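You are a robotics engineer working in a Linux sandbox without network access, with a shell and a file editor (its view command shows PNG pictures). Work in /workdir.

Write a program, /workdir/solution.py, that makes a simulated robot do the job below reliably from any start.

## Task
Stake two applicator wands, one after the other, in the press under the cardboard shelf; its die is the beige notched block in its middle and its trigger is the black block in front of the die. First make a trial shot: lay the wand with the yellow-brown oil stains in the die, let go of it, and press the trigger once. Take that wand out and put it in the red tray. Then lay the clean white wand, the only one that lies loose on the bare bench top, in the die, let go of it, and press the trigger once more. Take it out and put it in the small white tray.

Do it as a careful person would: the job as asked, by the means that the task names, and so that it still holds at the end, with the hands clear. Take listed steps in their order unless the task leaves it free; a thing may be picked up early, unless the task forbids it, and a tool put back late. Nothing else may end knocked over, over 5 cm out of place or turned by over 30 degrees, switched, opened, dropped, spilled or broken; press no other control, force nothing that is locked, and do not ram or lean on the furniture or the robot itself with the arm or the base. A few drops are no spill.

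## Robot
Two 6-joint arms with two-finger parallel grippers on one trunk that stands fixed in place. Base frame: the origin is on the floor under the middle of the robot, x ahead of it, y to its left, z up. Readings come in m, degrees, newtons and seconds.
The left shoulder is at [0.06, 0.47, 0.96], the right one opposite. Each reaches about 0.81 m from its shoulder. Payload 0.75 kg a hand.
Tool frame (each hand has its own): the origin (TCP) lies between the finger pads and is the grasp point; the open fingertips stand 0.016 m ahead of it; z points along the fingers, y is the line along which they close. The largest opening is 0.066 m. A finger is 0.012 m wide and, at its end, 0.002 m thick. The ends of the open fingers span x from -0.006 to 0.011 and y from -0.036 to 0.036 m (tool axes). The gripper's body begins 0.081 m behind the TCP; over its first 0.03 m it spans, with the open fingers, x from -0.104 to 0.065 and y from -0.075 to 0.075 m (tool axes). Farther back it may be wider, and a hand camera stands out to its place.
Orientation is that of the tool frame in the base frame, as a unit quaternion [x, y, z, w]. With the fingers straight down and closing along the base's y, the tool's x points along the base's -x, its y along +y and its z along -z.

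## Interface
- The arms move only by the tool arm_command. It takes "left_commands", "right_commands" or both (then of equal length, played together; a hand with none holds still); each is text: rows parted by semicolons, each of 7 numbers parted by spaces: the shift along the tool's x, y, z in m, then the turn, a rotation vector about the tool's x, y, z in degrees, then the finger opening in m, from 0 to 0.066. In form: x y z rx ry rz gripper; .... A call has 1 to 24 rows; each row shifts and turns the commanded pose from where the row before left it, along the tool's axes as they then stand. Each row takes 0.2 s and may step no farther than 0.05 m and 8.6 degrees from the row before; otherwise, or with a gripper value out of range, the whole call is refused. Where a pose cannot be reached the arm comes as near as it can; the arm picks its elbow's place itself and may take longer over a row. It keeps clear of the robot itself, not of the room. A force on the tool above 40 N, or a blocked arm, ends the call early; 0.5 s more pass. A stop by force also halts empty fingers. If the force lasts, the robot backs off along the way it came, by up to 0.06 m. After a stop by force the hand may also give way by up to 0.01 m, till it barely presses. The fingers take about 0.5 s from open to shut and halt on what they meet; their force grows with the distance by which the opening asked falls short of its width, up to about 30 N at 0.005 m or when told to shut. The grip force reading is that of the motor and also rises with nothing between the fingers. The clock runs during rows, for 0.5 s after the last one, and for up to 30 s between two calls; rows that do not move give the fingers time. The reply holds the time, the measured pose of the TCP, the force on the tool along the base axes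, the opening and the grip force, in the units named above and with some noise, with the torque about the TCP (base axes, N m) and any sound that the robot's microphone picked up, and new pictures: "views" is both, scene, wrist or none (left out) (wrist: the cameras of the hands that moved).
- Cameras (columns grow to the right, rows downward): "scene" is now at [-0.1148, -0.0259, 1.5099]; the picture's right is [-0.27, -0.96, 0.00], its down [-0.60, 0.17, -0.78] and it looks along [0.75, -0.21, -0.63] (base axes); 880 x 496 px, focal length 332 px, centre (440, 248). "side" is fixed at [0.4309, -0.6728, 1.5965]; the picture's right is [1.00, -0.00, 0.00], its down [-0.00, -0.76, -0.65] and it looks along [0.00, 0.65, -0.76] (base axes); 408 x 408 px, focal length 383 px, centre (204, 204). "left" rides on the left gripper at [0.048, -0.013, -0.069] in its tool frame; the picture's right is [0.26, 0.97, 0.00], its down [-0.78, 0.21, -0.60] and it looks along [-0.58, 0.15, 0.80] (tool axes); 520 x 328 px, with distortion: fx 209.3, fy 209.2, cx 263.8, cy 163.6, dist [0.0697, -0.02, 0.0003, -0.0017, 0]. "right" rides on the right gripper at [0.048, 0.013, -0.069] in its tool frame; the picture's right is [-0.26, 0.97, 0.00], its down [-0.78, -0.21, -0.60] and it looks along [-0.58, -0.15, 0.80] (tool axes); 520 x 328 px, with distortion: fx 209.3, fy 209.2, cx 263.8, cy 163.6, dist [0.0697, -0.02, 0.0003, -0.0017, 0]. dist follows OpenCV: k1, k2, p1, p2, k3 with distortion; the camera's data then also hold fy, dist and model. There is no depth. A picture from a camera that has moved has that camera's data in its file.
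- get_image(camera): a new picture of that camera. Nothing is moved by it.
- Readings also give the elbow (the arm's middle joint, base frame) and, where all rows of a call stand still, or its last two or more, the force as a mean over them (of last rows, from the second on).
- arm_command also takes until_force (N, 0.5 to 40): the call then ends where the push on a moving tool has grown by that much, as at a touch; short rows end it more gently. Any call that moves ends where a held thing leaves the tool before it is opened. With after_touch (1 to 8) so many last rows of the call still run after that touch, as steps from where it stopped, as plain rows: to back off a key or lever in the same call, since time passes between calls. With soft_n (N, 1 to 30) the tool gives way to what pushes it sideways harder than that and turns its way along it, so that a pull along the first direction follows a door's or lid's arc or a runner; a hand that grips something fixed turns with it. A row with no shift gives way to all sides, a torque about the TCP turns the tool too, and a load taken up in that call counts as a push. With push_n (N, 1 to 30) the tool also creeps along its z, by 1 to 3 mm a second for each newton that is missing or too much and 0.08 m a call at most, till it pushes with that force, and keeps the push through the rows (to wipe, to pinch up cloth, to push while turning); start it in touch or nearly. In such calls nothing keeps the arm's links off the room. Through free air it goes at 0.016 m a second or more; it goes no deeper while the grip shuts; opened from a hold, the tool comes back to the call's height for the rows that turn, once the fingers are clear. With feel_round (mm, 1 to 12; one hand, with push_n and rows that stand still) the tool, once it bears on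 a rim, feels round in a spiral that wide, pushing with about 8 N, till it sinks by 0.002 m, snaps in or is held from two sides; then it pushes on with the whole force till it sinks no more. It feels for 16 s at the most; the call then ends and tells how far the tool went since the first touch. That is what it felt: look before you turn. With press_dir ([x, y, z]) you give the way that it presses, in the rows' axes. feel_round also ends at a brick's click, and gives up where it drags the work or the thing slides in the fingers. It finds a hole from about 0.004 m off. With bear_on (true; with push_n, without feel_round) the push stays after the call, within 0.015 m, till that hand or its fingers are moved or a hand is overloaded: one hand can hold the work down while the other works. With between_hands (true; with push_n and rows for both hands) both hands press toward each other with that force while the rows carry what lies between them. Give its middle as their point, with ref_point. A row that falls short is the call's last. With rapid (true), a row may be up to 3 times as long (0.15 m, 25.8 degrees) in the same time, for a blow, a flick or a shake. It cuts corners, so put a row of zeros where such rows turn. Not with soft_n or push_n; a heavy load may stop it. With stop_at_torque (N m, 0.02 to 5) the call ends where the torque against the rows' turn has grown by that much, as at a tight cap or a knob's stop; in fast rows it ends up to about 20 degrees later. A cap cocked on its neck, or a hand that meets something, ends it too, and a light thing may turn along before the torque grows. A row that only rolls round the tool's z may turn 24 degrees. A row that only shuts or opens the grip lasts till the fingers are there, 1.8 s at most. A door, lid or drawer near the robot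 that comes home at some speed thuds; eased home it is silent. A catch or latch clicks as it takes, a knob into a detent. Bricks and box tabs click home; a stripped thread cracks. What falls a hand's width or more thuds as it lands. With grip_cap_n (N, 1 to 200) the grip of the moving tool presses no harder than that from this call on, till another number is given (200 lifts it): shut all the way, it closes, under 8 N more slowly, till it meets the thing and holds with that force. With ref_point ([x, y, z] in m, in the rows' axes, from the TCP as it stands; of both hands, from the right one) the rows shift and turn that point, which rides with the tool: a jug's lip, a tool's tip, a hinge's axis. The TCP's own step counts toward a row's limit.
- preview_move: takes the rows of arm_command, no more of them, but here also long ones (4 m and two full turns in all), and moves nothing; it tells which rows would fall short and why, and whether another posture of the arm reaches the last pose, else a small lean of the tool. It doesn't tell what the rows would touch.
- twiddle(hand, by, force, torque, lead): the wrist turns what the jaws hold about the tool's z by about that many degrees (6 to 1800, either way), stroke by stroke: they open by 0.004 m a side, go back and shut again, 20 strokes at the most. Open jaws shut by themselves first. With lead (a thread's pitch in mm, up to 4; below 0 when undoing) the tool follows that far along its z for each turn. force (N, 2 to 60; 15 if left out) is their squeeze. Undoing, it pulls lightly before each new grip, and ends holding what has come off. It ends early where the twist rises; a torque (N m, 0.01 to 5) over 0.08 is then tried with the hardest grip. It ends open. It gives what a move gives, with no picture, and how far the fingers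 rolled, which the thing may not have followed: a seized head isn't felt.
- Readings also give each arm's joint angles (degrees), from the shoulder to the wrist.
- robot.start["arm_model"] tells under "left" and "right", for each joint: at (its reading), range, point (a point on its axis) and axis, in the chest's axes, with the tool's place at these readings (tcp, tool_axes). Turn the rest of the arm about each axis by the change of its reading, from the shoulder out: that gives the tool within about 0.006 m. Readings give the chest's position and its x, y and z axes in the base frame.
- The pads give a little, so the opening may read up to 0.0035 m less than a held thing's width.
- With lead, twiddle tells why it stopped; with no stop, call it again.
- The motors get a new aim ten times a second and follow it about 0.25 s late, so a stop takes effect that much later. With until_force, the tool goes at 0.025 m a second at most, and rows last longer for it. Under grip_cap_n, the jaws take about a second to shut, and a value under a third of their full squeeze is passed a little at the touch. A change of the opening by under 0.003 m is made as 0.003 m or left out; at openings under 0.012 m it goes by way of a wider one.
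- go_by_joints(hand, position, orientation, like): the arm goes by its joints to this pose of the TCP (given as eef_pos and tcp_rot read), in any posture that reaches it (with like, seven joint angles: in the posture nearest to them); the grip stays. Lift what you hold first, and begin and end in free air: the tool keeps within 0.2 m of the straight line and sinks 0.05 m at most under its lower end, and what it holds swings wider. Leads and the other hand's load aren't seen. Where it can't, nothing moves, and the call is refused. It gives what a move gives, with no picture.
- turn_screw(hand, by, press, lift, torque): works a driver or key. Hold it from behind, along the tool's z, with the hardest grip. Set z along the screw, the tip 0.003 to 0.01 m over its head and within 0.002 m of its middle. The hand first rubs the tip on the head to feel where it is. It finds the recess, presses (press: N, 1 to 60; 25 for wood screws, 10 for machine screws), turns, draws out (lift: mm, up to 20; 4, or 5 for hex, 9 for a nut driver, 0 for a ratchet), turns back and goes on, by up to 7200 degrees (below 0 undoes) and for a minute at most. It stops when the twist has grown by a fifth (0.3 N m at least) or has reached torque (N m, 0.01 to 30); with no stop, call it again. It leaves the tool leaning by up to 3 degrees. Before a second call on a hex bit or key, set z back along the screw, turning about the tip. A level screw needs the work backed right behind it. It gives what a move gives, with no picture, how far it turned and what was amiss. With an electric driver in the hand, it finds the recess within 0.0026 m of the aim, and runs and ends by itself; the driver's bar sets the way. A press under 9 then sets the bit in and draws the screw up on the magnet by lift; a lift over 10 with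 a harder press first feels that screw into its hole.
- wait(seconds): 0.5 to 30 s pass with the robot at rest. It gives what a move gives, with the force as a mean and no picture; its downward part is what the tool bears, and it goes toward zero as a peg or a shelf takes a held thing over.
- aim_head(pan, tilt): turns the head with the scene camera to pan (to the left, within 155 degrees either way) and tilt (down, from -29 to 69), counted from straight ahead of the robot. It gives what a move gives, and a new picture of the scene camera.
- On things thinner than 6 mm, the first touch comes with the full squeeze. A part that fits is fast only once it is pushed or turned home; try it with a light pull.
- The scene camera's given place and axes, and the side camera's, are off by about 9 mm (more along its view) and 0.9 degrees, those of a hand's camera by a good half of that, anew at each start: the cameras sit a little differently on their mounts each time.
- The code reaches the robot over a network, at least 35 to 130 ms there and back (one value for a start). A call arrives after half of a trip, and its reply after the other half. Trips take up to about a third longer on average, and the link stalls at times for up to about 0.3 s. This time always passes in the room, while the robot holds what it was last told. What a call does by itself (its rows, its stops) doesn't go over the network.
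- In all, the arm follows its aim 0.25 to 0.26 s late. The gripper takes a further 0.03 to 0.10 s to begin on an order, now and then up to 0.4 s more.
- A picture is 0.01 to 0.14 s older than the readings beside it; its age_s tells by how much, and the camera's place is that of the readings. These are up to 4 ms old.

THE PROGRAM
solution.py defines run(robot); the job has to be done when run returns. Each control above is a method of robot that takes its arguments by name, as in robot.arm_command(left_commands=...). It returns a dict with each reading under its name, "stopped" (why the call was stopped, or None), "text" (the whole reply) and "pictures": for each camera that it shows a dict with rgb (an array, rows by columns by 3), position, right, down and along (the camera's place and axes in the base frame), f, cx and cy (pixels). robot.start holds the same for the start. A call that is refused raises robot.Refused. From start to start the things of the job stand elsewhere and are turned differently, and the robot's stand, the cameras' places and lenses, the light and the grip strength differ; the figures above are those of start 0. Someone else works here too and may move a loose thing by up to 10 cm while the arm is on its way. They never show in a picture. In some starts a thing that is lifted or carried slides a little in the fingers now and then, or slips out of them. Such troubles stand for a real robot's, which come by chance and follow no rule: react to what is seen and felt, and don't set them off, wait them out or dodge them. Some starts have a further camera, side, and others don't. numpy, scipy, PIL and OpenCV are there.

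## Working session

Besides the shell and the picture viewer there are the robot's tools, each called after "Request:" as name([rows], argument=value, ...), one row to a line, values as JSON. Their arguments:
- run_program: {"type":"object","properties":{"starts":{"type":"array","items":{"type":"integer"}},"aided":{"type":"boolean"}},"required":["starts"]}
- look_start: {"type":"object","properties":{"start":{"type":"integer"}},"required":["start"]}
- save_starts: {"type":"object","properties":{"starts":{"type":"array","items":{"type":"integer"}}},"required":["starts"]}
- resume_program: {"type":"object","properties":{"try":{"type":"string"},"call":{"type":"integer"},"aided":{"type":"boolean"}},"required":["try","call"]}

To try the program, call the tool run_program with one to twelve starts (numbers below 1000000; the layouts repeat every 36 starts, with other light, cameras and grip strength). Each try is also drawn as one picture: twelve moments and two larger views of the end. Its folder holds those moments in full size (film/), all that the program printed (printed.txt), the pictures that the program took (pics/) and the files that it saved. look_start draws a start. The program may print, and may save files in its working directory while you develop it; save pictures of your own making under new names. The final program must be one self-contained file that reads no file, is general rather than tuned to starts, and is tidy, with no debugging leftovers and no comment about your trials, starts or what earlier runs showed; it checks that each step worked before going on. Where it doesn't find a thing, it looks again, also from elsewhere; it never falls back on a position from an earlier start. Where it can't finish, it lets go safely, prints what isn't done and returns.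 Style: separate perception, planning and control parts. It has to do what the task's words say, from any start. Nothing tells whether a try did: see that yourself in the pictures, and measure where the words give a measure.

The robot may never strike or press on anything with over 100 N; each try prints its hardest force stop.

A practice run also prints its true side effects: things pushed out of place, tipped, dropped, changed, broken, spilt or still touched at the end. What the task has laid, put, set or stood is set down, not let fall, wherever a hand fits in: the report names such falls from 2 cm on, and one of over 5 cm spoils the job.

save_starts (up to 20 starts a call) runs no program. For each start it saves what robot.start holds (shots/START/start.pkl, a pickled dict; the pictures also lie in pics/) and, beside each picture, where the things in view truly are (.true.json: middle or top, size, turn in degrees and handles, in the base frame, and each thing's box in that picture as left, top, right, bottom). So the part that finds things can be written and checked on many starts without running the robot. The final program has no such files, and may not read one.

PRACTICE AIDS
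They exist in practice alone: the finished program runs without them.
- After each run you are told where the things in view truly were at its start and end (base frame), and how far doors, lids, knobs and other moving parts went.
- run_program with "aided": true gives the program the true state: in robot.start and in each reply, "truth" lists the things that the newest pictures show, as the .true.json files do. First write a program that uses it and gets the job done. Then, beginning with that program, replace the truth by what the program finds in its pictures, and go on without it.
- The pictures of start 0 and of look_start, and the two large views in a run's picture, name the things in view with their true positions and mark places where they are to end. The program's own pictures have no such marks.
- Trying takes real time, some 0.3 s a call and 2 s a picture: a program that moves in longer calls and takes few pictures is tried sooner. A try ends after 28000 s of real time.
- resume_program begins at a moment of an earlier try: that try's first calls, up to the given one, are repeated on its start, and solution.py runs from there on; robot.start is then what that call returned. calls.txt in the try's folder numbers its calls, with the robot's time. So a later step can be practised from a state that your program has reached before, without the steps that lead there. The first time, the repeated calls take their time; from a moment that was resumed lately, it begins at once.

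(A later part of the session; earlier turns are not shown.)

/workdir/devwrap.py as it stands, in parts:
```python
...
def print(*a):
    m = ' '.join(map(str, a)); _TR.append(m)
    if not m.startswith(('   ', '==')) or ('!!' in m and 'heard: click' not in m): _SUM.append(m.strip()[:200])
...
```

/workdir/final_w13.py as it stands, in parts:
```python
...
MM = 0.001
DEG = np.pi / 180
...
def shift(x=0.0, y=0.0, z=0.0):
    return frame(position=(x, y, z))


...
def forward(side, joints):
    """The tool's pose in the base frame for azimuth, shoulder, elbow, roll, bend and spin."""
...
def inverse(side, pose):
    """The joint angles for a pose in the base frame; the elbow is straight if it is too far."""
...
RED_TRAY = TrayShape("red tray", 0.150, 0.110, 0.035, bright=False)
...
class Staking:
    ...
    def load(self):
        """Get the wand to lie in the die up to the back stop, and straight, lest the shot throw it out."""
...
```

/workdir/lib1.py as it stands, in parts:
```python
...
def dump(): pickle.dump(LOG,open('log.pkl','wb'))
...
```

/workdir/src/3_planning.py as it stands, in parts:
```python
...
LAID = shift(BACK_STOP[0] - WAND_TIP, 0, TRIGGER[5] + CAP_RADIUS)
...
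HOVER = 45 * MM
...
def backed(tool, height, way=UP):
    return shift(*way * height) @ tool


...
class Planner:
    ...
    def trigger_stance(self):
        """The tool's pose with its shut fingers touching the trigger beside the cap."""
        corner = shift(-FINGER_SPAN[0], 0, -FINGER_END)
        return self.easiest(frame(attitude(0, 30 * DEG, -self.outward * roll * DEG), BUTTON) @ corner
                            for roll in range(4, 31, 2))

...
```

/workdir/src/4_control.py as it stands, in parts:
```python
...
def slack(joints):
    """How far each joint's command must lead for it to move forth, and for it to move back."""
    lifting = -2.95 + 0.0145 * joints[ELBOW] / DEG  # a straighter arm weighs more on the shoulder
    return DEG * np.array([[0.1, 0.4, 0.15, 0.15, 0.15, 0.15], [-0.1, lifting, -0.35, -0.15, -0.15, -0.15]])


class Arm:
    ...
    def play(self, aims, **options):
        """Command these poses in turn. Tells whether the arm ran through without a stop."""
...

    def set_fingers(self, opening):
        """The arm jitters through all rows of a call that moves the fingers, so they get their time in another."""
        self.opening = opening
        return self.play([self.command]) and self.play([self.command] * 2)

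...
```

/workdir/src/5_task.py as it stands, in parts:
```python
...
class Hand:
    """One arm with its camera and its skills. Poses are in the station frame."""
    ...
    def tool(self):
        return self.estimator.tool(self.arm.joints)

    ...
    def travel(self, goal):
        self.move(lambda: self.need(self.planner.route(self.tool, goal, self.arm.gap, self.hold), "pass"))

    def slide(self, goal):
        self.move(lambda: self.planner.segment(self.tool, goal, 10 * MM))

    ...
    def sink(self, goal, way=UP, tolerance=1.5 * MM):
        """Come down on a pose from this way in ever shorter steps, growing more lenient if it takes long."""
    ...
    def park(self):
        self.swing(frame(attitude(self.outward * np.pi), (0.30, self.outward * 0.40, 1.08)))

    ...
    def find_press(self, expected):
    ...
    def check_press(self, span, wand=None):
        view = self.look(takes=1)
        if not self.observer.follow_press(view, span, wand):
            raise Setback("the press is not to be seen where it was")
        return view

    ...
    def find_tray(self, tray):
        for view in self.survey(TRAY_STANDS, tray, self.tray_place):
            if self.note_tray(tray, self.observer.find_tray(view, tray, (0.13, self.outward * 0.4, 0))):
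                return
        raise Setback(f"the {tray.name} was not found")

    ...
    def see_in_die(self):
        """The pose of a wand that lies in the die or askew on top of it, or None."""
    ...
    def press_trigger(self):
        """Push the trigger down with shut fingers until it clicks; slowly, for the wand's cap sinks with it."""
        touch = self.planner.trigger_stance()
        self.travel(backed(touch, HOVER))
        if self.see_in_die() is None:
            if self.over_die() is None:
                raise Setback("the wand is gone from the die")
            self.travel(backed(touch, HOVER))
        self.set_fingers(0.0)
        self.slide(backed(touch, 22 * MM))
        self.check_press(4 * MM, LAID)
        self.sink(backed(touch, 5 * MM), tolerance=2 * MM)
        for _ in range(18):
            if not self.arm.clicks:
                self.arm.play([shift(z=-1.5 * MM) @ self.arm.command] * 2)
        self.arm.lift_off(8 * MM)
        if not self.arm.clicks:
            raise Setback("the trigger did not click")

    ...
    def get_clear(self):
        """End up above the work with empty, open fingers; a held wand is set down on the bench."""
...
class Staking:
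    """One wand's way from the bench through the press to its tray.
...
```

Request:
run_program(starts=[60012,60013,60014,60015,60017,60018,60019,60021], aided=true)

```text
start 60012: the program ran to its end; ended at 631 s after 549 calls; force stops 0; side effects: none; picture: runs/058_start60012/film.png
truly, at the start (base frame, m): oil-stained wand middle [0.465, -0.347, 0.759], turned 0.0 degrees; middle press die top [0.485, -0.043, 0.787], turned -90.0 degrees; middle press trigger middle [0.474, -0.055, 0.785], slid to -0.0 (shut 0.0, open 0.003); reject tray middle [0.594, -0.346, 0.767], turned 159.0 degrees; applicator wand middle [0.495, 0.266, 0.759], turned -71.0 degrees; weighing tray middle [0.6, 0.335, 0.76], turned 0.0 degrees; staking pin middle [0.511, -0.122, 0.796], slid to -0.0 (shut 0.0, open 0.006); flocked tip middle [0.461, 0.255, 0.759], turned -71.0 degrees; masking tape roll middle [0.604, 0.208, 0.803], turned -20.0 degrees; wide tape roll middle [0.603, 0.206, 0.772], turned -70.0 degrees; square bottle cap middle [0.485, 0.377, 0.763], turned -42.0 degrees; wand stem middle [0.696, 0.119, 0.905], turned 128.0 degrees; wand stem middle [0.708, 0.069, 0.905], turned 118.0 degrees; wand stem middle [0.694, 0.095, 0.905], turned -72.0 degrees; wand stem middle [0.696, 0.002, 0.905], turned 146.0 degrees; wand stem middle [0.721, 0.001, 0.905], turned 178.0 degrees
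truly, at the end (base frame, m): oil-stained wand middle [0.481, -0.043, 0.796], turned 90.0 degrees; middle press die top [0.485, -0.043, 0.787], turned -90.0 degrees; middle press trigger middle [0.474, -0.055, 0.785], slid to -0.0 (shut 0.0, open 0.003); reject tray middle [0.594, -0.346, 0.767], turned 159.0 degrees; applicator wand middle [0.495, 0.266, 0.759], turned -71.0 degrees; weighing tray middle [0.6, 0.335, 0.76], turned 0.0 degrees; flocked tip middle [0.516, -0.043, 0.796], turned 0.0 degrees; staking pin middle [0.511, -0.122, 0.796], slid to -0.0 (shut 0.0, open 0.006); staking pin middle [0.511, 0.011, 0.796], slid to -0.0 (shut 0.0, open 0.006); wand stem middle [0.696, 0.002, 0.905], turned 146.0 degrees; wand stem middle [0.721, 0.001, 0.905], turned 178.0 degrees; wand stem middle [0.708, 0.069, 0.905], turned 118.0 degrees; cardboard sheet middle [0.737, -0.008, 0.878], turned -90.0 degrees; cardboard sheet middle [0.737, -0.01, 0.885], turned -91.0 degrees; cardboard sheet middle [0.737, -0.012, 0.892], turned -90.0 degrees; plastic bag middle [0.731, 0.011, 0.912]
truly, parts that move: middle press trigger slides from 0 (shut) to 3 (open) mm: -0 at the start, -0 to 3 on the way, -0 at the end; staking pin slides from 0 (shut) to 6 (open) mm: -0 at the start, -0 to 5 on the way, -0 at the end; fan head turns from 0 (shut) to 45 (open) degrees: -0 at the start, -0 to -0 on the way, -0 at the end; fan rotor turns from 0 (shut) to 360 (open) degrees: 0 at the start, 0 to 0 on the way, 0 at the end; middle press air lever turns from 90 (shut) to 0 (open) degrees: 0 at the start, 0 to 0 on the way, 0 at the end
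DABCDABCDABCDABCDABCDABCDABCDABCDABCDABCDABCDABCDABCDABCDA | calls 549 cpu 19

start 60013: the program ran to its end; ended at 633 s after 523 calls; force stops 0; side effects: none; picture: runs/058_start60013/film.png
truly, at the start (base frame, m): oil-stained wand middle [0.465, -0.347, 0.759], turned 0.0 degrees; middle press die top [0.485, -0.043, 0.787], turned -90.0 degrees; middle press trigger middle [0.474, -0.055, 0.785], slid to -0.0 (shut 0.0, open 0.003); reject tray middle [0.658, -0.48, 0.767], turned -9.0 degrees; applicator wand middle [0.495, 0.266, 0.759], turned -71.0 degrees; weighing tray middle [0.6, 0.335, 0.76], turned 0.0 degrees; staking pin middle [0.511, 0.011, 0.796], slid to -0.0 (shut 0.0, open 0.006); staking pin middle [0.511, -0.122, 0.796], slid to -0.0 (shut 0.0, open 0.006); flocked tip middle [0.461, 0.255, 0.759], turned -71.0 degrees; wand stem middle [0.696, 0.119, 0.905], turned 128.0 degrees; masking tape roll middle [0.604, 0.208, 0.803], turned -20.0 degrees; wand stem middle [0.708, 0.069, 0.905], turned 118.0 degrees; wand stem middle [0.696, 0.002, 0.905], turned 146.0 degrees; wand stem middle [0.694, 0.095, 0.905], turned -72.0 degrees; wide tape roll middle [0.603, 0.206, 0.772], turned -70.0 degrees; wand stem middle [0.721, 0.001, 0.905], turned 178.0 degrees
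truly, at the end (base frame, m): oil-stained wand middle [0.483, -0.043, 0.796], turned 90.0 degrees; middle press die top [0.485, -0.043, 0.787], turned -90.0 degrees; middle press trigger middle [0.474, -0.055, 0.785], slid to -0.0 (shut 0.0, open 0.003); reject tray middle [0.658, -0.48, 0.767], turned -9.0 degrees; applicator wand middle [0.495, 0.266, 0.759], turned -71.0 degrees; weighing tray middle [0.6, 0.335, 0.76], turned 0.0 degrees; flocked tip middle [0.52, -0.043, 0.796], turned 89.0 degrees; staking pin middle [0.511, -0.122, 0.796], slid to -0.0 (shut 0.0, open 0.006); staking pin middle [0.511, 0.011, 0.796], slid to -0.0 (shut 0.0, open 0.006); wand stem middle [0.696, 0.002, 0.905], turned 146.0 degrees; wand stem middle [0.721, 0.001, 0.905], turned 178.0 degrees; wand stem middle [0.708, 0.069, 0.905], turned 118.0 degrees; cardboard sheet middle [0.737, -0.008, 0.878], turned -90.0 degrees; cardboard sheet middle [0.737, -0.01, 0.885], turned -91.0 degrees; cardboard sheet middle [0.737, -0.012, 0.892], turned -90.0 degrees; plastic bag middle [0.731, 0.011, 0.912]
truly, parts that move: middle press trigger slides from 0 (shut) to 3 (open) mm: -0 at the start, -0 to 3 on the way, -0 at the end; staking pin slides from 0 (shut) to 6 (open) mm: -0 at the start, -0 to 6 on the way, -0 at the end; fan head turns from 0 (shut) to 45 (open) degrees: -0 at the start, -0 to -0 on the way, -0 at the end; fan rotor turns from 0 (shut) to 360 (open) degrees: 0 at the start, 0 to 0 on the way, 0 at the end; middle press air lever turns from 90 (shut) to 0 (open) degrees: 0 at the start, 0 to 0 on the way, 0 at the end
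BCDABCDABCDABCDABCDABCDABCDABCDABCDABCDABCDABCDA | calls 523 cpu 18

start 60014: the program ran to its end; ended at 625 s after 525 calls; force stops 0; side effects: none; picture: runs/058_start60014/film.png
truly, at the start (base frame, m): oil-stained wand middle [0.515, -0.347, 0.759], turned 0.0 degrees; middle press die top [0.535, -0.043, 0.787], turned -90.0 degrees; middle press trigger middle [0.524, -0.055, 0.785], slid to -0.0 (shut 0.0, open 0.003); reject tray middle [0.647, -0.484, 0.767], turned 63.0 degrees; applicator wand middle [0.544, 0.266, 0.759], turned -71.0 degrees; weighing tray middle [0.65, 0.335, 0.76], turned 0.0 degrees; flocked tip middle [0.511, 0.255, 0.759], turned -71.0 degrees; staking pin middle [0.561, -0.122, 0.796], slid to -0.0 (shut 0.0, open 0.006); masking tape roll middle [0.654, 0.208, 0.803], turned -20.0 degrees; square bottle cap middle [0.535, 0.377, 0.763], turned -42.0 degrees; wide tape roll middle [0.653, 0.206, 0.772], turned -70.0 degrees; wand stem middle [0.746, 0.119, 0.905], turned 128.0 degrees; wand stem middle [0.758, 0.07, 0.905], turned 118.0 degrees; wand stem middle [0.744, 0.095, 0.905], turned -72.0 degrees; wand stem middle [0.746, 0.002, 0.905], turned 146.0 degrees
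truly, at the end (base frame, m): oil-stained wand middle [0.533, -0.04, 0.796], turned -97.0 degrees; middle press die top [0.535, -0.043, 0.787], turned -90.0 degrees; middle press trigger middle [0.524, -0.055, 0.785], slid to -0.0 (shut 0.0, open 0.003); reject tray middle [0.647, -0.484, 0.767], turned 63.0 degrees; applicator wand middle [0.544, 0.266, 0.759], turned -71.0 degrees; weighing tray middle [0.65, 0.335, 0.76], turned 0.0 degrees; flocked tip middle [0.571, -0.043, 0.797], turned -90.0 degrees; staking pin middle [0.561, 0.011, 0.796], slid to -0.0 (shut 0.0, open 0.006); staking pin middle [0.561, -0.122, 0.796], slid to -0.0 (shut 0.0, open 0.006); wand stem middle [0.746, 0.002, 0.905], turned 146.0 degrees; wand stem middle [0.771, 0.001, 0.905], turned 178.0 degrees; wand stem middle [0.758, 0.07, 0.905], turned 118.0 degrees; cardboard sheet middle [0.787, -0.008, 0.878], turned -90.0 degrees; cardboard sheet middle [0.787, -0.01, 0.885], turned -90.0 degrees; cardboard sheet middle [0.787, -0.012, 0.892], turned -90.0 degrees; plastic bag middle [0.781, 0.011, 0.912]
truly, parts that move: middle press trigger slides from 0 (shut) to 3 (open) mm: -0 at the start, -0 to 3 on the way, -0 at the end; staking pin slides from 0 (shut) to 6 (open) mm: -0 at the start, -0 to 6 on the way, -0 at the end; fan head turns from 0 (shut) to 45 (open) degrees: -0 at the start, -0 to -0 on the way, -0 at the end; fan rotor turns from 0 (shut) to 360 (open) degrees: 0 at the start, 0 to 0 on the way, 0 at the end; middle press air lever turns from 90 (shut) to 0 (open) degrees: 0 at the start, 0 to 0 on the way, 0 at the end
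ABCDABCDABCDABCDABCDABCDABCDABCDABCDABCDABCDABC | calls 525 cpu 20

start 60015: the program ran to its end; ended at 630 s after 517 calls; force stops 0; side effects: none; picture: runs/058_start60015/film.png
truly, at the start (base frame, m): oil-stained wand middle [0.515, -0.297, 0.759], turned 0.0 degrees; middle press die top [0.535, 0.007, 0.787], turned -90.0 degrees; middle press trigger middle [0.524, -0.005, 0.785], slid to -0.0 (shut 0.0, open 0.003); reject tray middle [0.656, -0.408, 0.767], turned 82.0 degrees; applicator wand middle [0.545, 0.316, 0.759], turned -71.0 degrees; weighing tray middle [0.65, 0.385, 0.76], turned 0.0 degrees; staking pin middle [0.561, -0.072, 0.796], slid to -0.0 (shut 0.0, open 0.006); staking pin middle [0.561, 0.061, 0.796], slid to -0.0 (shut 0.0, open 0.006); flocked tip middle [0.515, -0.332, 0.759], turned 0.0 degrees; flocked tip middle [0.511, 0.305, 0.759], turned -71.0 degrees; masking tape roll middle [0.654, 0.258, 0.803], turned -20.0 degrees; wand stem middle [0.746, 0.169, 0.905], turned 128.0 degrees; wand stem middle [0.758, 0.119, 0.905], turned 118.0 degrees; wand stem middle [0.746, 0.052, 0.905], turned 146.0 degrees; wide tape roll middle [0.653, 0.256, 0.772], turned -70.0 degrees; wand stem middle [0.744, 0.145, 0.905], turned -72.0 degrees
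truly, at the end (base frame, m): oil-stained wand middle [0.535, 0.009, 0.796], turned 85.0 degrees; middle press die top [0.535, 0.007, 0.787], turned -90.0 degrees; middle press trigger middle [0.524, -0.005, 0.785], slid to -0.0 (shut 0.0, open 0.003); reject tray middle [0.656, -0.408, 0.767], turned 82.0 degrees; applicator wand middle [0.545, 0.316, 0.759], turned -71.0 degrees; weighing tray middle [0.65, 0.385, 0.76], turned 0.0 degrees; flocked tip middle [0.569, 0.006, 0.796], turned 85.0 degrees; staking pin middle [0.561, 0.061, 0.796], slid to -0.0 (shut 0.0, open 0.006); staking pin middle [0.561, -0.072, 0.796], slid to -0.0 (shut 0.0, open 0.006); wand stem middle [0.746, 0.052, 0.905], turned 146.0 degrees; wand stem middle [0.758, 0.119, 0.905], turned 118.0 degrees; wand stem middle [0.771, 0.051, 0.905], turned 178.0 degrees; wand stem middle [0.746, 0.169, 0.905], turned 128.0 degrees; plastic bag middle [0.781, 0.061, 0.912]; cardboard sheet middle [0.787, 0.038, 0.892], turned -90.0 degrees; cardboard sheet middle [0.787, 0.04, 0.885], turned -91.0 degrees
truly, parts that move: middle press trigger slides from 0 (shut) to 3 (open) mm: -0 at the start, -0 to 3 on the way, -0 at the end; staking pin slides from 0 (shut) to 6 (open) mm: -0 at the start, -0 to 5.3 on the way, -0 at the end; fan head turns from 0 (shut) to 45 (open) degrees: -0 at the start, -0 to -0 on the way, -0 at the end; fan rotor turns from 0 (shut) to 360 (open) degrees: 0 at the start, 0 to 0 on the way, 0 at the end; middle press air lever turns from 90 (shut) to 0 (open) degrees: 0 at the start, 0 to 0 on the way, 0 at the end
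CDABCDABCDABCDABCDABCDABCDABCDABCDABCDABCDABCD | calls 517 cpu 18

start 60017: the program ran to its end; ended at 627 s after 488 calls; force stops 0; side effects: none; picture: runs/058_start60017/film.png
truly, at the start (base frame, m): oil-stained wand middle [0.465, -0.347, 0.759], turned 0.0 degrees; middle press die top [0.485, -0.043, 0.787], turned -90.0 degrees; middle press trigger middle [0.474, -0.055, 0.785], slid to -0.0 (shut 0.0, open 0.003); reject tray middle [0.552, -0.441, 0.767], turned -83.0 degrees; applicator wand middle [0.494, 0.266, 0.759], turned -71.0 degrees; weighing tray middle [0.6, 0.335, 0.76], turned 0.0 degrees; staking pin middle [0.511, -0.122, 0.796], slid to -0.0 (shut 0.0, open 0.006); staking pin middle [0.511, 0.011, 0.796], slid to -0.0 (shut 0.0, open 0.006); flocked tip middle [0.461, 0.255, 0.759], turned -71.0 degrees; wand stem middle [0.696, 0.119, 0.905], turned 128.0 degrees; masking tape roll middle [0.604, 0.208, 0.803], turned -20.0 degrees; wand stem middle [0.708, 0.07, 0.905], turned 118.0 degrees; wand stem middle [0.694, 0.095, 0.905], turned -72.0 degrees; wide tape roll middle [0.603, 0.206, 0.772], turned -70.0 degrees; wand stem middle [0.696, 0.002, 0.905], turned 146.0 degrees; square bottle cap middle [0.485, 0.377, 0.763], turned -42.0 degrees
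truly, at the end (base frame, m): oil-stained wand middle [0.484, -0.043, 0.796], turned -90.0 degrees; middle press die top [0.485, -0.043, 0.787], turned -90.0 degrees; middle press trigger middle [0.474, -0.055, 0.785], slid to -0.0 (shut 0.0, open 0.003); reject tray middle [0.552, -0.441, 0.767], turned -83.0 degrees; applicator wand middle [0.494, 0.266, 0.759], turned -71.0 degrees; weighing tray middle [0.6, 0.335, 0.76], turned 0.0 degrees; flocked tip middle [0.519, -0.043, 0.796], turned 87.0 degrees; staking pin middle [0.511, 0.011, 0.796], slid to -0.0 (shut 0.0, open 0.006); staking pin middle [0.511, -0.122, 0.796], slid to -0.0 (shut 0.0, open 0.006); wand stem middle [0.696, 0.002, 0.905], turned 146.0 degrees; wand stem middle [0.721, 0.001, 0.905], turned 178.0 degrees; wand stem middle [0.708, 0.07, 0.905], turned 118.0 degrees; cardboard sheet middle [0.737, -0.008, 0.878], turned -90.0 degrees; cardboard sheet middle [0.737, -0.01, 0.885], turned -90.0 degrees; cardboard sheet middle [0.737, -0.012, 0.892], turned -90.0 degrees; plastic bag middle [0.731, 0.011, 0.912]
truly, parts that move: middle press trigger slides from 0 (shut) to 3 (open) mm: -0 at the start, -0 to 3 on the way, -0 at the end; staking pin slides from 0 (shut) to 6 (open) mm: -0 at the start, -0 to 5.5 on the way, -0 at the end; fan head turns from 0 (shut) to 45 (open) degrees: -0 at the start, -0 to -0 on the way, -0 at the end; fan rotor turns from 0 (shut) to 360 (open) degrees: 0 at the start, 0 to 0 on the way, 0 at the end; middle press air lever turns from 90 (shut) to 0 (open) degrees: 0 at the start, 0 to 0 on the way, 0 at the end
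BCDABCDABCDABCDABCDABCDABCDABCDABCDABCDABC | calls 488 cpu 20

start 60018: the program ran to its end; ended at 628 s after 532 calls; force stops 0; side effects: none; picture: runs/058_start60018/film.png
truly, at the start (base frame, m): oil-stained wand middle [0.465, -0.297, 0.759], turned 0.0 degrees; middle press die top [0.485, 0.007, 0.787], turned -90.0 degrees; middle press trigger middle [0.474, -0.005, 0.785], slid to -0.0 (shut 0.0, open 0.003); reject tray middle [0.602, -0.394, 0.767], turned 112.0 degrees; applicator wand middle [0.495, 0.316, 0.759], turned -71.0 degrees; weighing tray middle [0.6, 0.385, 0.76], turned 0.0 degrees; staking pin middle [0.511, -0.072, 0.796], slid to -0.0 (shut 0.0, open 0.006); flocked tip middle [0.461, 0.305, 0.759], turned -71.0 degrees; masking tape roll middle [0.604, 0.258, 0.803], turned -20.0 degrees; wand stem middle [0.696, 0.169, 0.905], turned 128.0 degrees; wide tape roll middle [0.603, 0.256, 0.772], turned -70.0 degrees; wand stem middle [0.708, 0.119, 0.905], turned 118.0 degrees; wand stem middle [0.694, 0.145, 0.905], turned -72.0 degrees; flocked tip middle [0.465, -0.332, 0.759], turned 0.0 degrees; square bottle cap middle [0.485, 0.427, 0.763], turned -42.0 degrees; wand stem middle [0.696, 0.052, 0.905], turned 146.0 degrees
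truly, at the end (base frame, m): oil-stained wand middle [0.486, 0.007, 0.796], turned 89.0 degrees; middle press die top [0.485, 0.007, 0.787], turned -90.0 degrees; middle press trigger middle [0.474, -0.005, 0.785], slid to -0.0 (shut 0.0, open 0.003); reject tray middle [0.602, -0.394, 0.767], turned 112.0 degrees; applicator wand middle [0.495, 0.316, 0.759], turned -71.0 degrees; weighing tray middle [0.6, 0.385, 0.76], turned 0.0 degrees; flocked tip middle [0.521, 0.007, 0.796], turned 89.0 degrees; staking pin middle [0.511, -0.072, 0.796], slid to -0.0 (shut 0.0, open 0.006); staking pin middle [0.511, 0.061, 0.796], slid to -0.0 (shut 0.0, open 0.006); wand stem middle [0.696, 0.052, 0.905], turned 146.0 degrees; wand stem middle [0.721, 0.051, 0.905], turned 178.0 degrees; wand stem middle [0.708, 0.119, 0.905], turned 118.0 degrees; plastic bag middle [0.731, 0.061, 0.912]; cardboard sheet middle [0.737, 0.038, 0.892], turned -90.0 degrees; cardboard sheet middle [0.737, 0.04, 0.885], turned -91.0 degrees; cardboard sheet middle [0.737, 0.042, 0.878], turned -90.0 degrees
truly, parts that move: middle press trigger slides from 0 (shut) to 3 (open) mm: -0 at the start, -0 to 3 on the way, -0 at the end; staking pin slides from 0 (shut) to 6 (open) mm: -0 at the start, -0 to 5.1 on the way, -0 at the end; fan head turns from 0 (shut) to 45 (open) degrees: -0 at the start, -0 to -0 on the way, -0 at the end; fan rotor turns from 0 (shut) to 360 (open) degrees: 0 at the start, 0 to 0 on the way, 0 at the end; middle press air lever turns from 90 (shut) to 0 (open) degrees: 0 at the start, 0 to 0 on the way, 0 at the end
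CDABCDABCDABCDABCDABCDABCDABCDABCDABCDABCDABCD | calls 532 cpu 17

start 60019: the program ran to its end; ended at 629 s after 527 calls; force stops 0; side effects: none; picture: runs/058_start60019/film.png
truly, at the start (base frame, m): oil-stained wand middle [0.465, -0.347, 0.759], turned 0.0 degrees; middle press die top [0.485, -0.043, 0.787], turned -90.0 degrees; middle press trigger middle [0.474, -0.055, 0.785], slid to -0.0 (shut 0.0, open 0.003); reject tray middle [0.612, -0.391, 0.767], turned 72.0 degrees; applicator wand middle [0.495, 0.266, 0.759], turned -71.0 degrees; weighing tray middle [0.6, 0.335, 0.76], turned 0.0 degrees; staking pin middle [0.511, -0.122, 0.796], slid to -0.0 (shut 0.0, open 0.006); flocked tip middle [0.461, 0.255, 0.759], turned -71.0 degrees; masking tape roll middle [0.604, 0.208, 0.803], turned -20.0 degrees; wand stem middle [0.696, 0.119, 0.905], turned 128.0 degrees; wand stem middle [0.696, 0.002, 0.905], turned 146.0 degrees
truly, at the end (base frame, m): oil-stained wand middle [0.485, -0.043, 0.796], turned 89.0 degrees; middle press die top [0.485, -0.043, 0.787], turned -90.0 degrees; middle press trigger middle [0.474, -0.055, 0.785], slid to -0.0 (shut 0.0, open 0.003); reject tray middle [0.612, -0.391, 0.767], turned 72.0 degrees; applicator wand middle [0.495, 0.266, 0.759], turned -71.0 degrees; weighing tray middle [0.6, 0.335, 0.76], turned 0.0 degrees; flocked tip middle [0.52, -0.043, 0.796], turned 86.0 degrees; staking pin middle [0.511, -0.122, 0.796], slid to -0.0 (shut 0.0, open 0.006); staking pin middle [0.511, 0.011, 0.796], slid to -0.0 (shut 0.0, open 0.006); wand stem middle [0.696, 0.002, 0.905], turned 146.0 degrees; wand stem middle [0.721, 0.001, 0.905], turned 178.0 degrees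; wand stem middle [0.708, 0.069, 0.905], turned 118.0 degrees; plastic bag middle [0.731, 0.011, 0.912]; cardboard sheet middle [0.737, -0.012, 0.892], turned -90.0 degrees; cardboard sheet middle [0.737, -0.01, 0.885], turned -91.0 degrees; cardboard sheet middle [0.737, -0.008, 0.878], turned -90.0 degrees
truly, parts that move: middle press trigger slides from 0 (shut) to 3 (open) mm: -0 at the start, -0 to 3 on the way, -0 at the end; staking pin slides from 0 (shut) to 6 (open) mm: -0 at the start, -0 to 5.2 on the way, -0 at the end; fan head turns from 0 (shut) to 45 (open) degrees: -0 at the start, -0 to -0 on the way, -0 at the end; fan rotor turns from 0 (shut) to 360 (open) degrees: 0 at the start, 0 to 0 on the way, 0 at the end; middle press air lever turns from 90 (shut) to 0 (open) degrees: 0 at the start, 0 to 0 on the way, 0 at the end
BCDABCDABCDABCDABCDABCDABCDABCDABCDABCDABC | calls 527 cpu 21

start 60021: the program ran to its end; ended at 310 s after 205 calls; force stops 0; side effects: none; picture: runs/058_start60021/film.png
truly, at the start (base frame, m): oil-stained wand middle [0.465, -0.347, 0.759], turned 0.0 degrees; middle press die top [0.485, -0.043, 0.787], turned -90.0 degrees; middle press trigger middle [0.474, -0.055, 0.785], slid to -0.0 (shut 0.0, open 0.003); reject tray middle [0.581, -0.401, 0.767], turned -31.0 degrees; applicator wand middle [0.495, 0.266, 0.759], turned -71.0 degrees; weighing tray middle [0.6, 0.335, 0.76], turned 0.0 degrees; staking pin middle [0.511, 0.011, 0.796], slid to -0.0 (shut 0.0, open 0.006); flocked tip middle [0.461, 0.255, 0.759], turned -71.0 degrees; masking tape roll middle [0.604, 0.208, 0.803], turned -20.0 degrees; flocked tip middle [0.465, -0.382, 0.759], turned 0.0 degrees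; wand stem middle [0.696, 0.119, 0.905], turned 128.0 degrees; wide tape roll middle [0.603, 0.206, 0.772], turned -70.0 degrees; square bottle cap middle [0.485, 0.377, 0.763], turned -42.0 degrees; wand stem middle [0.708, 0.069, 0.905], turned 118.0 degrees; wand stem middle [0.694, 0.095, 0.905], turned -72.0 degrees; wand stem middle [0.696, 0.002, 0.905], turned 146.0 degrees
truly, at the end (base frame, m): oil-stained wand middle [0.135, 0.09, 0.054], turned -147.0 degrees; middle press die top [0.485, -0.043, 0.787], turned -90.0 degrees; middle press trigger middle [0.474, -0.055, 0.785], slid to -0.0 (shut 0.0, open 0.003); reject tray middle [0.581, -0.401, 0.767], turned -31.0 degrees; applicator wand middle [0.495, 0.266, 0.759], turned -71.0 degrees; weighing tray middle [0.6, 0.335, 0.76], turned 0.0 degrees; staking pin middle [0.511, -0.122, 0.796], slid to -0.0 (shut 0.0, open 0.006); staking pin middle [0.511, 0.011, 0.796], slid to -0.0 (shut 0.0, open 0.006); wand stem middle [0.696, 0.002, 0.905], turned 146.0 degrees; wand stem middle [0.721, 0.001, 0.905], turned 178.0 degrees; wand stem middle [0.708, 0.069, 0.905], turned 118.0 degrees; cardboard sheet middle [0.737, -0.008, 0.878], turned -90.0 degrees; cardboard sheet middle [0.737, -0.01, 0.885], turned -91.0 degrees; cardboard sheet middle [0.737, -0.012, 0.892], turned -90.0 degrees; plastic bag middle [0.731, 0.011, 0.912]; wand stem middle [0.696, 0.119, 0.905], turned 128.0 degrees
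truly, parts that move: middle press trigger slides from 0 (shut) to 3 (open) mm: -0 at the start, -0 to 2.8 on the way, -0 at the end; staking pin slides from 0 (shut) to 6 (open) mm: -0 at the start, -0 to 6 on the way, -0 at the end; fan head turns from 0 (shut) to 45 (open) degrees: -0 at the start, -0 to -0 on the way, -0 at the end; fan rotor turns from 0 (shut) to 360 (open) degrees: 0 at the start, 0 to 0 on the way, 0 at the end; fan switch slides from 0 (shut) to 12 (open) mm: 0 at the start, 0 to 0 on the way, 0 at the end; middle press air lever turns from 90 (shut) to 0 (open) degrees: 0 at the start, 0 to 0 on the way, 0 at the end
CDABCDABCDA! | #201 !! None heard: thud | calls 205 cpu 21
```

```bash
cd /workdir; cat > t94.py <<'E'
import pickle,glob,sys,numpy as np,collections
np.set_printoptions(precision=0,suppress=True,linewidth=200)
S=collections.defaultdict(list)
for f in sorted(glob.glob('runs/%s*/R.pkl'%sys.argv[1])):
    R=pickle.load(open(f,'rb'))
    for i,(v,w0,h,t0,seq,w1,t1) in enumerate(R):
        pmax=max(s[1] for s in seq) if seq else 0; d=w1[:3]-w0[:3]; flips=sum(1 for a,b in zip(seq,seq[1:]) if a[1]>3 and b[1]<3)
        S[v].append((np.abs(d[0]),np.abs(d[1]),pmax,flips,len(seq),seq[-1][0] if seq else 0,abs(w1[1])))
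        if pmax>5.05 or np.abs(d).max()>2.5 or flips: print(f[10:20],i,v,w0,'h%.1f'%h,' '.join('%.1f/%.1f%s'%(s[0],s[1],'C'*s[2]) for s in seq if s[0]>.1),'|',seq[-1][3],'->',w1)
for v in sorted(S):
    a=np.array(S[v]); print(v,len(a),'dx %.2f dy %.2f |y| %.2f'%(a[:,0].clip(0,5).mean(),a[:,1].clip(0,5).mean(),a[:,6].clip(0,5).mean()),'pin>5.05:',(a[:,2]>5.05).sum(),'flips',a[:,3].sum(),'calls %.1f'%a[:,4].mean(),'end trig %.2f'%a[:,5].mean())
E
python t94.py 058
```

```text
tart60013/ 11 A [ 0.  0. 46. 89. 90.] h9.6 0.8/-0.0 2.6/6.0C | [ -5.  -4.  57. 102.  56.] -> [ 0.  2. 46. 85. 90.]
tart60013/ 28 B [-1.  2. 46. 85. 90.] h7.8 2.8/6.0C | [-1.  5. 45. 67. 87.] -> [-2. -3. 46. 95. 90.]
tart60013/ 29 C [-2. -3. 46. 95. 90.] h8.5 2.7/6.0C | [-2.  0. 45. 82. 88.] -> [-2.  0. 46. 89. 90.]
tart60013/ 30 D [-2.  0. 46. 89. 90.] h10.1 0.2/-0.0 1.1/-0.0 1.2/-0.0 1.2/-0.0 1.8/6.0C | [-2.  0. 46. 90. 89.] -> [-2.  1. 46. 89. 90.]
tart60013/ 31 A [-2.  1. 46. 89. 90.] h9.2 0.6/-0.0 1.8/6.0C | [-2.  0. 45. 88. 87.] -> [-2.  0. 46. 90. 90.]
tart60013/ 33 C [-2.  0. 46. 90. 90.] h9.8 2.5/6.0C | [-3.  0. 45. 88. 88.] -> [-2.  0. 46. 90. 90.]
tart60013/ 35 A [-2.  0. 46. 90. 90.] h10.7 0.3/-0.0 1.5/6.0 2.4/6.0C | [-2.  0. 45. 88. 88.] -> [-2.  0. 46. 89. 90.]
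tart60013/ 37 C [-2.  0. 46. 89. 90.] h12.7 2.4/6.0C | [-2.  0. 45. 88. 88.] -> [-2.  0. 46. 90. 90.]
tart60013/ 41 C [-2.  0. 46. 90. 90.] h16.4 2.5/6.0C | [-2.  0. 45. 88. 88.] -> [-2.  0. 46. 90. 90.]
tart60013/ 46 D [-2.  0. 46. 90. 90.] h19.3 0.2/-0.0 0.6/-0.0 0.8/-0.0 1.0/-0.0 1.1/-0.0 1.8/6.0C | [-2.  0. 45. 88. 88.] -> [-2.  0. 46. 90. 90.]
tart60014/ 5 B [ 0.  0. 46. 89. 90.] h10.1 2.8/5.1C | [-1.  3. 45. 61. 87.] -> [-2.  1. 46. 87. 90.]
tart60014/ 6 C [-2.  1. 46. 87. 90.] h9.4 3.0/5.9C | [-2. -3. 45. 91. 87.] -> [-2.  1. 46. 89. 90.]
tart60014/ 8 A [-2.  1. 46. 89. 90.] h6.9 1.0/-0.0 2.4/6.0C | [-2.  0. 45. 84. 88.] -> [-2.  0. 46. 90. 90.]
tart60014/ 10 C [-2.  0. 46. 90. 90.] h8.7 2.8/6.0C | [-2.  0. 45. 83. 88.] -> [-2.  0. 46. 90. 90.]
tart60014/ 12 A [-2.  0. 46. 90. 90.] h13.0 1.4/6.0 2.9/6.0C | [-2.  0. 45. 84. 88.] -> [-2.  0. 46. 90. 90.]
tart60014/ 14 C [-2.  0. 46. 90. 90.] h12.1 3.0/6.0C | [-2.  0. 44. 78. 86.] -> [-2. -1. 46. 91. 90.]
tart60014/ 16 A [-2. -1. 46. 91. 90.] h11.0 0.2/-0.0 1.5/6.0 3.0/6.0C | [-2.  0. 44. 78. 86.] -> [-2. -1. 46. 90. 90.]
tart60014/ 18 C [-2. -1. 46. 90. 90.] h12.0 3.0/6.0C | [-2.  0. 45. 85. 88.] -> [-2.  0. 46. 90. 90.]
tart60014/ 21 B [-2.  0. 46. 90. 90.] h12.0 3.0/6.0C | [ -2.   1.  45. -94.  86.] -> [ -2.  -1.  46. -89.  90.]
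tart60014/ 23 D [ -2.  -1.  46. -89.  90.] h12.3 0.8/-0.0 0.7/-0.0 0.7/-0.0 0.7/-0.0 1.7/6.0 | [ -2.  -1.  45. -89.  87.] -> [ -1.   0.  46. -90.  90.]
tart60014/ 25 B [ -1.   0.  46. -90.  90.] h18.0 2.6/6.0C | [ -2.   0.  45. -90.  86.] -> [ -2.   1.  46. -92.  90.]
tart60014/ 27 D [ -2.   1.  46. -92.  90.] h16.8 0.2/-0.0 0.5/-0.0 0.5/-0.0 1.0/-0.0 1.3/6.0 | [ -2.   0.  45. -91.  88.] -> [ -2.   0.  46. -90.  90.]
tart60014/ 29 B [ -2.   0.  46. -90.  90.] h19.2 3.0/6.0C | [ -2.   1.  45. -91.  85.] -> [ -2.   1.  46. -93.  90.]
tart60014/ 31 D [ -2.   1.  46. -93.  90.] h18.4 1.2/-0.0 1.9/6.0C | [ -2.   0.  45. -91.  88.] -> [ -2.   0.  46. -91.  90.]
tart60014/ 33 B [ -2.   0.  46. -91.  90.] h19.5 2.1/6.0C | [ -3.   1.  45. -92.  87.] -> [ -3.   0.  46. -90.  90.]
tart60014/ 37 B [ -3.   0.  46. -90.  90.] h21.7 2.9/6.0C | [ -2.   0.  45. -90.  86.] -> [ -2.  -1.  46. -89.  90.]
tart60014/ 41 B [ -2.  -1.  46. -89.  90.] h19.0 1.2/-0.0 3.0/6.0C | [ -2.   2.  45. -92.  88.] -> [ -2.   2.  46. -94.  90.]
tart60014/ 43 D [ -2.   2.  46. -94.  90.] h20.2 0.9/-0.0 1.0/-0.0 1.0/-0.0 1.2/-0.0 1.5/6.0 | [ -2.   2.  45. -94.  89.] -> [ -2.   2.  46. -95.  90.]
tart60014/ 45 B [ -2.   2.  46. -95.  90.] h19.6 1.3/1.4 3.0/6.0C | [ -2.   3.  45. -93.  86.] -> [ -2.   3.  46. -97.  90.]
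tart60015/ 35 B [-1.  0. 46. 89. 90.] h26.1 1.4/5.3 3.0/5.0C | [-2.  0. 45. 83. 88.] -> [-2.  0. 46. 89. 90.]
tart60015/ 43 B [-2. -1. 46. 90. 90.] h27.1 2.3/5.1C | [-2.  2. 45. 64. 86.] -> [-1.  2. 46. 85. 90.]
tart60017/ 36 B [  0.   0.  46. -89.  90.] h27.6 2.8/5.1C | [  0.   1.  45. -83.  86.] -> [  0.   1.  46. -93.  90.]
tart60018/ 6 A [ 2.  0. 46. 89. 90.] h6.5 0.2/-0.0 1.3/4.9 1.1/-0.0 1.9/4.9C | [ 2.  0. 46. 84. 88.] -> [ 2.  0. 46. 90. 90.]
tart60019/ 37 C [-1.  0. 46. 89. 90.] h26.4 2.9/5.2C | [ 0.  1. 44. 79. 86.] -> [-1.  2. 46. 87. 90.]
tart60021/ 10 A [  0.   0.  46. -90.  90.] h8.4 0.3/-0.0 1.9/6.0C | [-25.  -2.  62.  -4.   8.] -> [-281.   90. -522.  -47.   82.]
A 84 dx 0.19 dy 0.24 |y| 0.32 pin>5.05: 7 flips 1.0 calls 10.5 end trig 1.19
B 84 dx 0.29 dy 0.35 |y| 0.33 pin>5.05: 12 flips 0.0 calls 1.9 end trig 1.67
C 87 dx 0.17 dy 0.23 |y| 0.33 pin>5.05: 9 flips 0.0 calls 1.8 end trig 1.89
D 85 dx 0.12 dy 0.21 |y| 0.27 pin>5.05: 6 flips 0.0 calls 11.5 end trig 0.84
```

```bash
cd /workdir; cat > t95.py <<'E'
import pickle,glob,sys,numpy as np,collections
S=collections.defaultdict(list)
for f in sorted(glob.glob('runs/%s*/R.pkl'%sys.argv[1])):
    R=pickle.load(open(f,'rb')); print(f[5:19],'h:',' '.join('%.0f'%r[2] for r in R[::4]))
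    for i,(v,w0,h,t0,seq,w1,t1) in enumerate(R):
        fired=[k for k,s in enumerate(seq) if s[1]>3]
        if not fired: continue
        s=seq[fired[0]]; S[v].append((90-s[3][4],s[0],np.abs(w1[1]-w0[1]),np.abs(w1[0]-w0[0]),max(q[1] for q in seq),len(seq)))
        if max(q[1] for q in seq)>5.8 or f[9:19]=='start60014' and i==5: break
for v in sorted(S):
    a=np.array(S[v]); print(v,len(a),'tilt',sorted(collections.Counter(a[:,0].clip(0,9).astype(int).tolist()).items()),'trig at first sight %.2f'%a[:,1].mean(),'dy',sorted(collections.Counter(a[:,2].clip(0,4).round().astype(int).tolist()).items()),'pinmax',sorted(collections.Counter(a[:,4].round(1).tolist()).items()))
E
python t95.py 058
```

```text
058_start60012 h: 9 8 7 7 12 13 13 10 9 12 11 12 13 13 12
058_start60013 h: 8 8 7 6 10 8 11 8 8 10 12 19
058_start60014 h: 7 9 7 13 11 17 13 17 17 21 23 23
058_start60015 h: 7 4 6 10 13 19 19 22 30 29 31 29
058_start60017 h: 8 9 9 9 9 14 16 18 24 28 26
058_start60018 h: 9 6 7 11 13 14 13 18 20 23 24 22
058_start60019 h: 9 8 10 8 10 15 13 18 20 25 27
058_start60021 h: 7 6 8
A 35 tilt [(2, 31), (3, 2), (9, 2)] trig at first sight 1.79 dy [(0, 26), (1, 7), (2, 1), (4, 1)] pinmax [(4.9, 25), (5.0, 8), (6.0, 2)]
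B 40 tilt [(0, 1), (1, 1), (2, 5), (3, 18), (4, 15)] trig at first sight 2.58 dy [(0, 29), (1, 10), (3, 1)] pinmax [(3.9, 1), (4.8, 2), (4.9, 25), (5.0, 8), (5.1, 3), (5.3, 1)]
C 50 tilt [(1, 1), (2, 44), (3, 4), (4, 1)] trig at first sight 2.62 dy [(0, 37), (1, 12), (2, 1)] pinmax [(4.9, 40), (5.0, 9), (5.2, 1)]
D 35 tilt [(1, 1), (2, 32), (3, 1), (4, 1)] trig at first sight 1.58 dy [(0, 23), (1, 11), (2, 1)] pinmax [(4.7, 1), (4.9, 24), (5.0, 10)]
```

```bash
cd /workdir; python3 - <<'E'
import pickle,glob,numpy as np
for f in sorted(glob.glob('runs/058*/R.pkl')):
    R=pickle.load(open(f,'rb'))
    print(f[5:19],' | '.join('h%.0f '%h+' '.join('%.1f'%s[0] for s in seq) for v,w0,h,t0,seq,w1,t1 in R if v=='C' and h<13))
E
python t84.py "05[145]*" | grep press | cut -c1-90; grep -h -A14 "press_trigger" runs/055_start60025/trace.txt | head -34 | cut -c1-130; grep -n "def trigger_stance" -A12 src/3_planning.py
```

```text
058_start60012 h7 2.5 | h9 2.5 | h8 2.1 | h8 0.7 2.3 | h9 2.2 | h8 0.5 2.7 | h9 1.8 2.8 | h7 1.1 2.9 | h9 0.8 2.5 | h10 0.3 3.0 | h12 2.4 | h11 0.7 3.0 | h12 -0.0 0.3 2.1 | h10 -0.0 -0.0 -0.0
058_start60013 h5 -0.0 -0.0 -0.0 | h8 3.0 | h8 3.0 | h7 -0.0 -0.0 -0.0 | h8 2.5 | h7 -0.0 -0.0 -0.0 | h12 3.0 | h9 2.7 | h10 2.5 | h13 2.4
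058_start60014 h9 2.7 | h9 3.0 | h9 2.8 | h12 3.0 | h12 3.0
058_start60015 h7 3.0 | h4 3.0 | h6 2.4 | h10 3.0 | h13 1.6 3.0
058_start60017 h6 -0.0 -0.0 -0.0 | h10 3.0 | h11 3.0 | h11 3.0 | h12 2.0
058_start60018 h9 3.0 | h6 1.8 | h7 2.7 | h11 3.0 | h13 -0.0 -0.0 -0.0
058_start60019 h7 3.0 | h8 3.0 | h11 3.0 | h12 3.0
058_start60021 h7 2.6 | h6 -0.0 -0.0 -0.0 | h8 2.8
  press 88 0.3(Fz6) 1.4(Fz6) 2.4C(Fz6) | [ 1 -1 46] y1 t90 -> [ 0  1 46] y0 t90
  press 245 0.4(Fz4) 1.0(Fz6) 0.9(Fz5) 2.3C(Fz6) | [ 106 -414   12] y-19 t96 -> [ 106 -414
  press 98 0.5(Fz4) 2.2C(Fz5) | [ 0 -1 46] y2 t90 -> [ 0  1 46] y-1 t90
  press 275 0.2(Fz6) 1.8C(Fz7) 1.4(Fz-4) | [ 186 -402   12] y-12 t96 -> [ 186 -402   12] y
  press 98 0.4(Fz6) 0.9(Fz6) 1.9C(Fz8) 1.3(Fz-9) | [ 1  1 46] y0 t90 -> [ 1  1 46] y-1 t90
  press 257 0.3(Fz6) 1.6(Fz7) 2.6C(Fz7) 0.8(Fz-7) | [  89 -311   12] y18 t96 -> [  89 -311
  press 87 0.6(Fz6) 1.4C(Fz6) | [ 1  0 46] y-1 t90 -> [ 2  0 46] y-1 t90
  press 248 1.1(Fz6) 1.7C(Fz6) | [ 110 -316   13] y-74 t90 -> [ 110 -316   13] y-74 t90
  press 98 0.4(Fz6) 1.2(Fz6) 1.7(Fz6) 2.4C(Fz7) | [ 1 -1 46] y1 t90 -> [ 1  0 46] y0 t90
  press 294 0.2(Fz5) 1.4(Fz7) 2.1C(Fz6) | [  92 -419   12] y-22 t96 -> [  92 -419   12] y-
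  press 99 0.5(Fz6) 1.5(Fz6) 2.9C(Fz7) 0.9(Fz-6) | [ 2  1 46] y-2 t90 -> [ 2  0 46] y0 t90
  press 307 0.5(Fz6) 1.1(Fz6) 1.1(Fz7) 1.7(Fz7) 3.0C(Fz8) 1.5(Fz-6) 0.9(Fz-6) | [ 186 -402
  press 98 0.4(Fz7) 1.3(Fz7) 2.0C(Fz7) 0.6(Fz-7) | [ 1  1 46] y0 t90 -> [ 1  0 46] y0 t90
  press 302 0.2(Fz6) 1.5(Fz7) 2.5C(Fz7) 2.0(Fz-7) 1.3(Fz-8) | [  63 -308   13] y-1 t90 -> 
== right press_trigger #98
   #99 travel(1) ([-17.8 -25.   96.2] y-0 p30 r4) err [-0.1  1.9  0.2] rot 0.1 e69
   #100 press q0.68 tool ([-18.  -22.9  96.3] y0 p30 r4)
   #100 lying q0.72 ([-14.9   1.2  46. ] h-1.3 d-0.0) true [ 1  1 46] err [ 0.6 -0.2 -0. ] tilt 90 intool [-23.3 -20.6  46.4]
   #103 slide(1) ([-17.8 -25.   73.2] y-0 p30 r4) err [1.4 2.7 2.9] rot 0.4 e70
   #104 press q0.63 tool ([-16.6 -22.1  75.7] y0 p30 r4)
   #105 creep ask [ -1.2  -2.9 -13.7] got [ -1.2  -3.  -12.9]
   #106 creep ask [-0.1  0.1 -5.1] got [-0.8 -0.2 -6.1]
   #106 sink(2) ([-17.8 -25.   56.2] y-0 p30 r4) err [-0.7 -0.3  0.6] rot 0.6 e70
   #113 !! None heard: click
   #118 lift_off(5) got [1.2 0.4 9.5] e71
== right get_clear #118
   #120 lift_off(2) got [0.7 0.5 3.3] e71
   #121 slide(1) ([-17.5 -28.6 104. ] y-0 p30 r5) err [-2.5 -0.1 -1.2] rot 0.3 e71
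== right over_die #123
--
== right press_trigger #302
   #303 travel(1) ([-17.8 -25.   96.2] y-0 p30 r4) err [-1.2  2.2  0.6] rot 0.2 e70
   #304 press q0.68 tool ([-18.5 -22.5  97. ] y0 p30 r4)
   #304 lying q0.70 ([-14.2  -0.9  46. ] h1.3 d0.0) true [ 2 -1 46] err [ 0.3  0.5 -0. ] tilt 90 intool [-22.6 -17.9  47.5]
   #307 slide(1) ([-17.8 -25.   73.2] y-0 p30 r4) err [-0.2  2.9  2.6] rot 0.3 e70
   #308 press q0.63 tool ([-17.9 -22.5  75.5] y0 p30 r4)
   #309 creep ask [  0.1  -2.5 -13.6] got [ -0.   -2.4 -14.1]
   #310 creep ask [ 0.1 -0.2 -4.2] got [ 0.1 -1.  -4.3]
   #310 sink(2) ([-17.8 -25.   56.2] y-0 p30 r4) err [ 0.  -0.9  0.9] rot 0.2 e71
   #317 !! None heard: click
   #321 lift_off(4) got [2.4 1.2 8.3] e71
== right get_clear #321
   #323 lift_off(2) got [-0.   0.3  1.8] e71
   #324 slide(1) ([-15.  -29.  102.1] y-0 p31 r4) err [-2.3 -0.1 -1.3] rot 0.4 e71
   #327 travel(1) ([-150. -300.  250.] y-10 p20 r-0) err [-1.2  2.6  4.6] rot 1.0 e108
205:    def trigger_stance(self):
206-        """The tool's pose with its shut fingers touching the trigger beside the cap."""
207-        corner = shift(-FINGER_SPAN[0], 0, -FINGER_END)
208-        return self.easiest(frame(attitude(0, 30 * DEG, -self.outward * roll * DEG), BUTTON) @ corner
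209-                            for roll in range(4, 31, 2))
210-
211-    def holds_for(self, wand, pitches, reverses=(False,), least_room=0.0, most_roll=12):
212-        """Those of the holds with which a loose wand can be taken."""
213-        holds = [hold_of(pitch, reverse) for pitch in pitches for reverse in reverses]
214-        return [hold for hold in holds if self.stance(wand, hold, least_room, most_roll) is not None]
215-
216-    def all_holds(self, wand):
217-        """All holds for a loose wand; those with little room only if there are no others."""
```

```bash
cd /workdir; python3 - <<'E'
def sub(p,old,new):
    s=open(p).read(); assert s.count(old)==1,(p,old,s.count(old)); open(p,'w').write(s.replace(old,new))
sub('src/5_task.py','''        """Push the trigger down with shut fingers until it clicks; slowly, for the wand's cap sinks with it."""
''','''        """Push the trigger down with shut fingers until it clicks.

        The stroke is slow and unbroken: the wand's cap sinks with the trigger, and a halt midway may fire twice.
        """
''')
sub('src/5_task.py','''        for _ in range(18):
            if not self.arm.clicks:
                self.arm.play([shift(z=-1.5 * MM) @ self.arm.command] * 2)
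''','''        for stroke in (14 * MM, 7 * MM, 7 * MM):
            if not self.arm.clicks:
                self.arm.push_down(stroke)
''')
sub('src/4_control.py','''    def set_fingers(self, opening):''','''    def push_down(self, stroke, pace=0.6 * MM):
        """Lower the command evenly, by so much a row."""
        self.play([shift(z=-depth) @ self.command for depth in np.arange(pace, stroke + pace, pace)])

    def set_fingers(self, opening):''')
E
python3 -c "
import numpy as np
print(len(np.arange(.0006,.014+.0006,.0006)),len(np.arange(.0006,.007+.0006,.0006)))"
cat > exp44.py <<'E'

# ---- experiment: many slow unbroken strokes ----
def _run(robot):
    right,left=Hand(robot,'right'),Hand(robot,'left'); left.park(); right.park(); _S['cur']='right'; arm=right.arm
    right.find_press(shift(0.51,0,0.75)); st=Staking('w',True,RED_TRAY,right,right); right.find_tray(RED_TRAY); st.load()
    touch=right.planner.trigger_stance(); right.travel(backed(touch,HOVER)); right.see_in_die()
    right.set_fingers(0.0); right.slide(backed(touch,22*MM)); right.check_press(4*MM,LAID)
    T=_S['truth']; R=[]; out=''
    trig=lambda:T['middle press trigger']['now']*1000
    pin=lambda:T['staking pin']['now']*1000 if 'staking pin' in T else -1
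    W=lambda:np.r_[(np.array(T['oil-stained wand']['centre'])-_S['org'])*1000,T['oil-stained wand'].get('yaw',0),T['oil-stained wand'].get('tilt',0)]
    while arm.reply['time']<800:
        seq=[]; arm.clicks=0
        try: right.sink(backed(touch,5*MM),tolerance=2*MM)
        except Setback: out+='s'
        w0=W(); h=(right.tool[2,3]-touch[2,3])/MM; t0=trig()
        for stroke in (14*MM,7*MM,7*MM):
            if not arm.clicks: arm.push_down(stroke); seq.append((round(trig(),2),round(pin(),1),arm.clicks,W(),arm.reply['right_contact_force'][2],arm.reply['stopped']))
        c=inverse('right',arm.command); j=arm.joints; c[1]=(j+slack(j)[1])[1]-1.5*DEG; arm.play([forward('right',c)]*2)
        right.slide(backed(touch,34*MM)); right.slide(backed(touch,20*MM))
        w1=W(); R.append(('C',w0,h,t0,seq,w1,trig())); gone=abs(w1[1])>4 or abs(w1[2]-46)>2 or w1[0]<-8
        out+=str(len(seq))+'!'*int(gone or max(s[1] for s in seq)>5.6)
        if out[-1]=='!': break
    _pk.dump(R,open('R.pkl','wb')); _SUM.clear(); _SUM.append(out); right.get_clear()
    for e in _LOG:
        if 'r' in e: e['r']={k:v for k,v in e['r'].items() if k!='pictures'}
E
./mk.sh dev exp44.py
```

```text
24 12
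1726 solution.py
```

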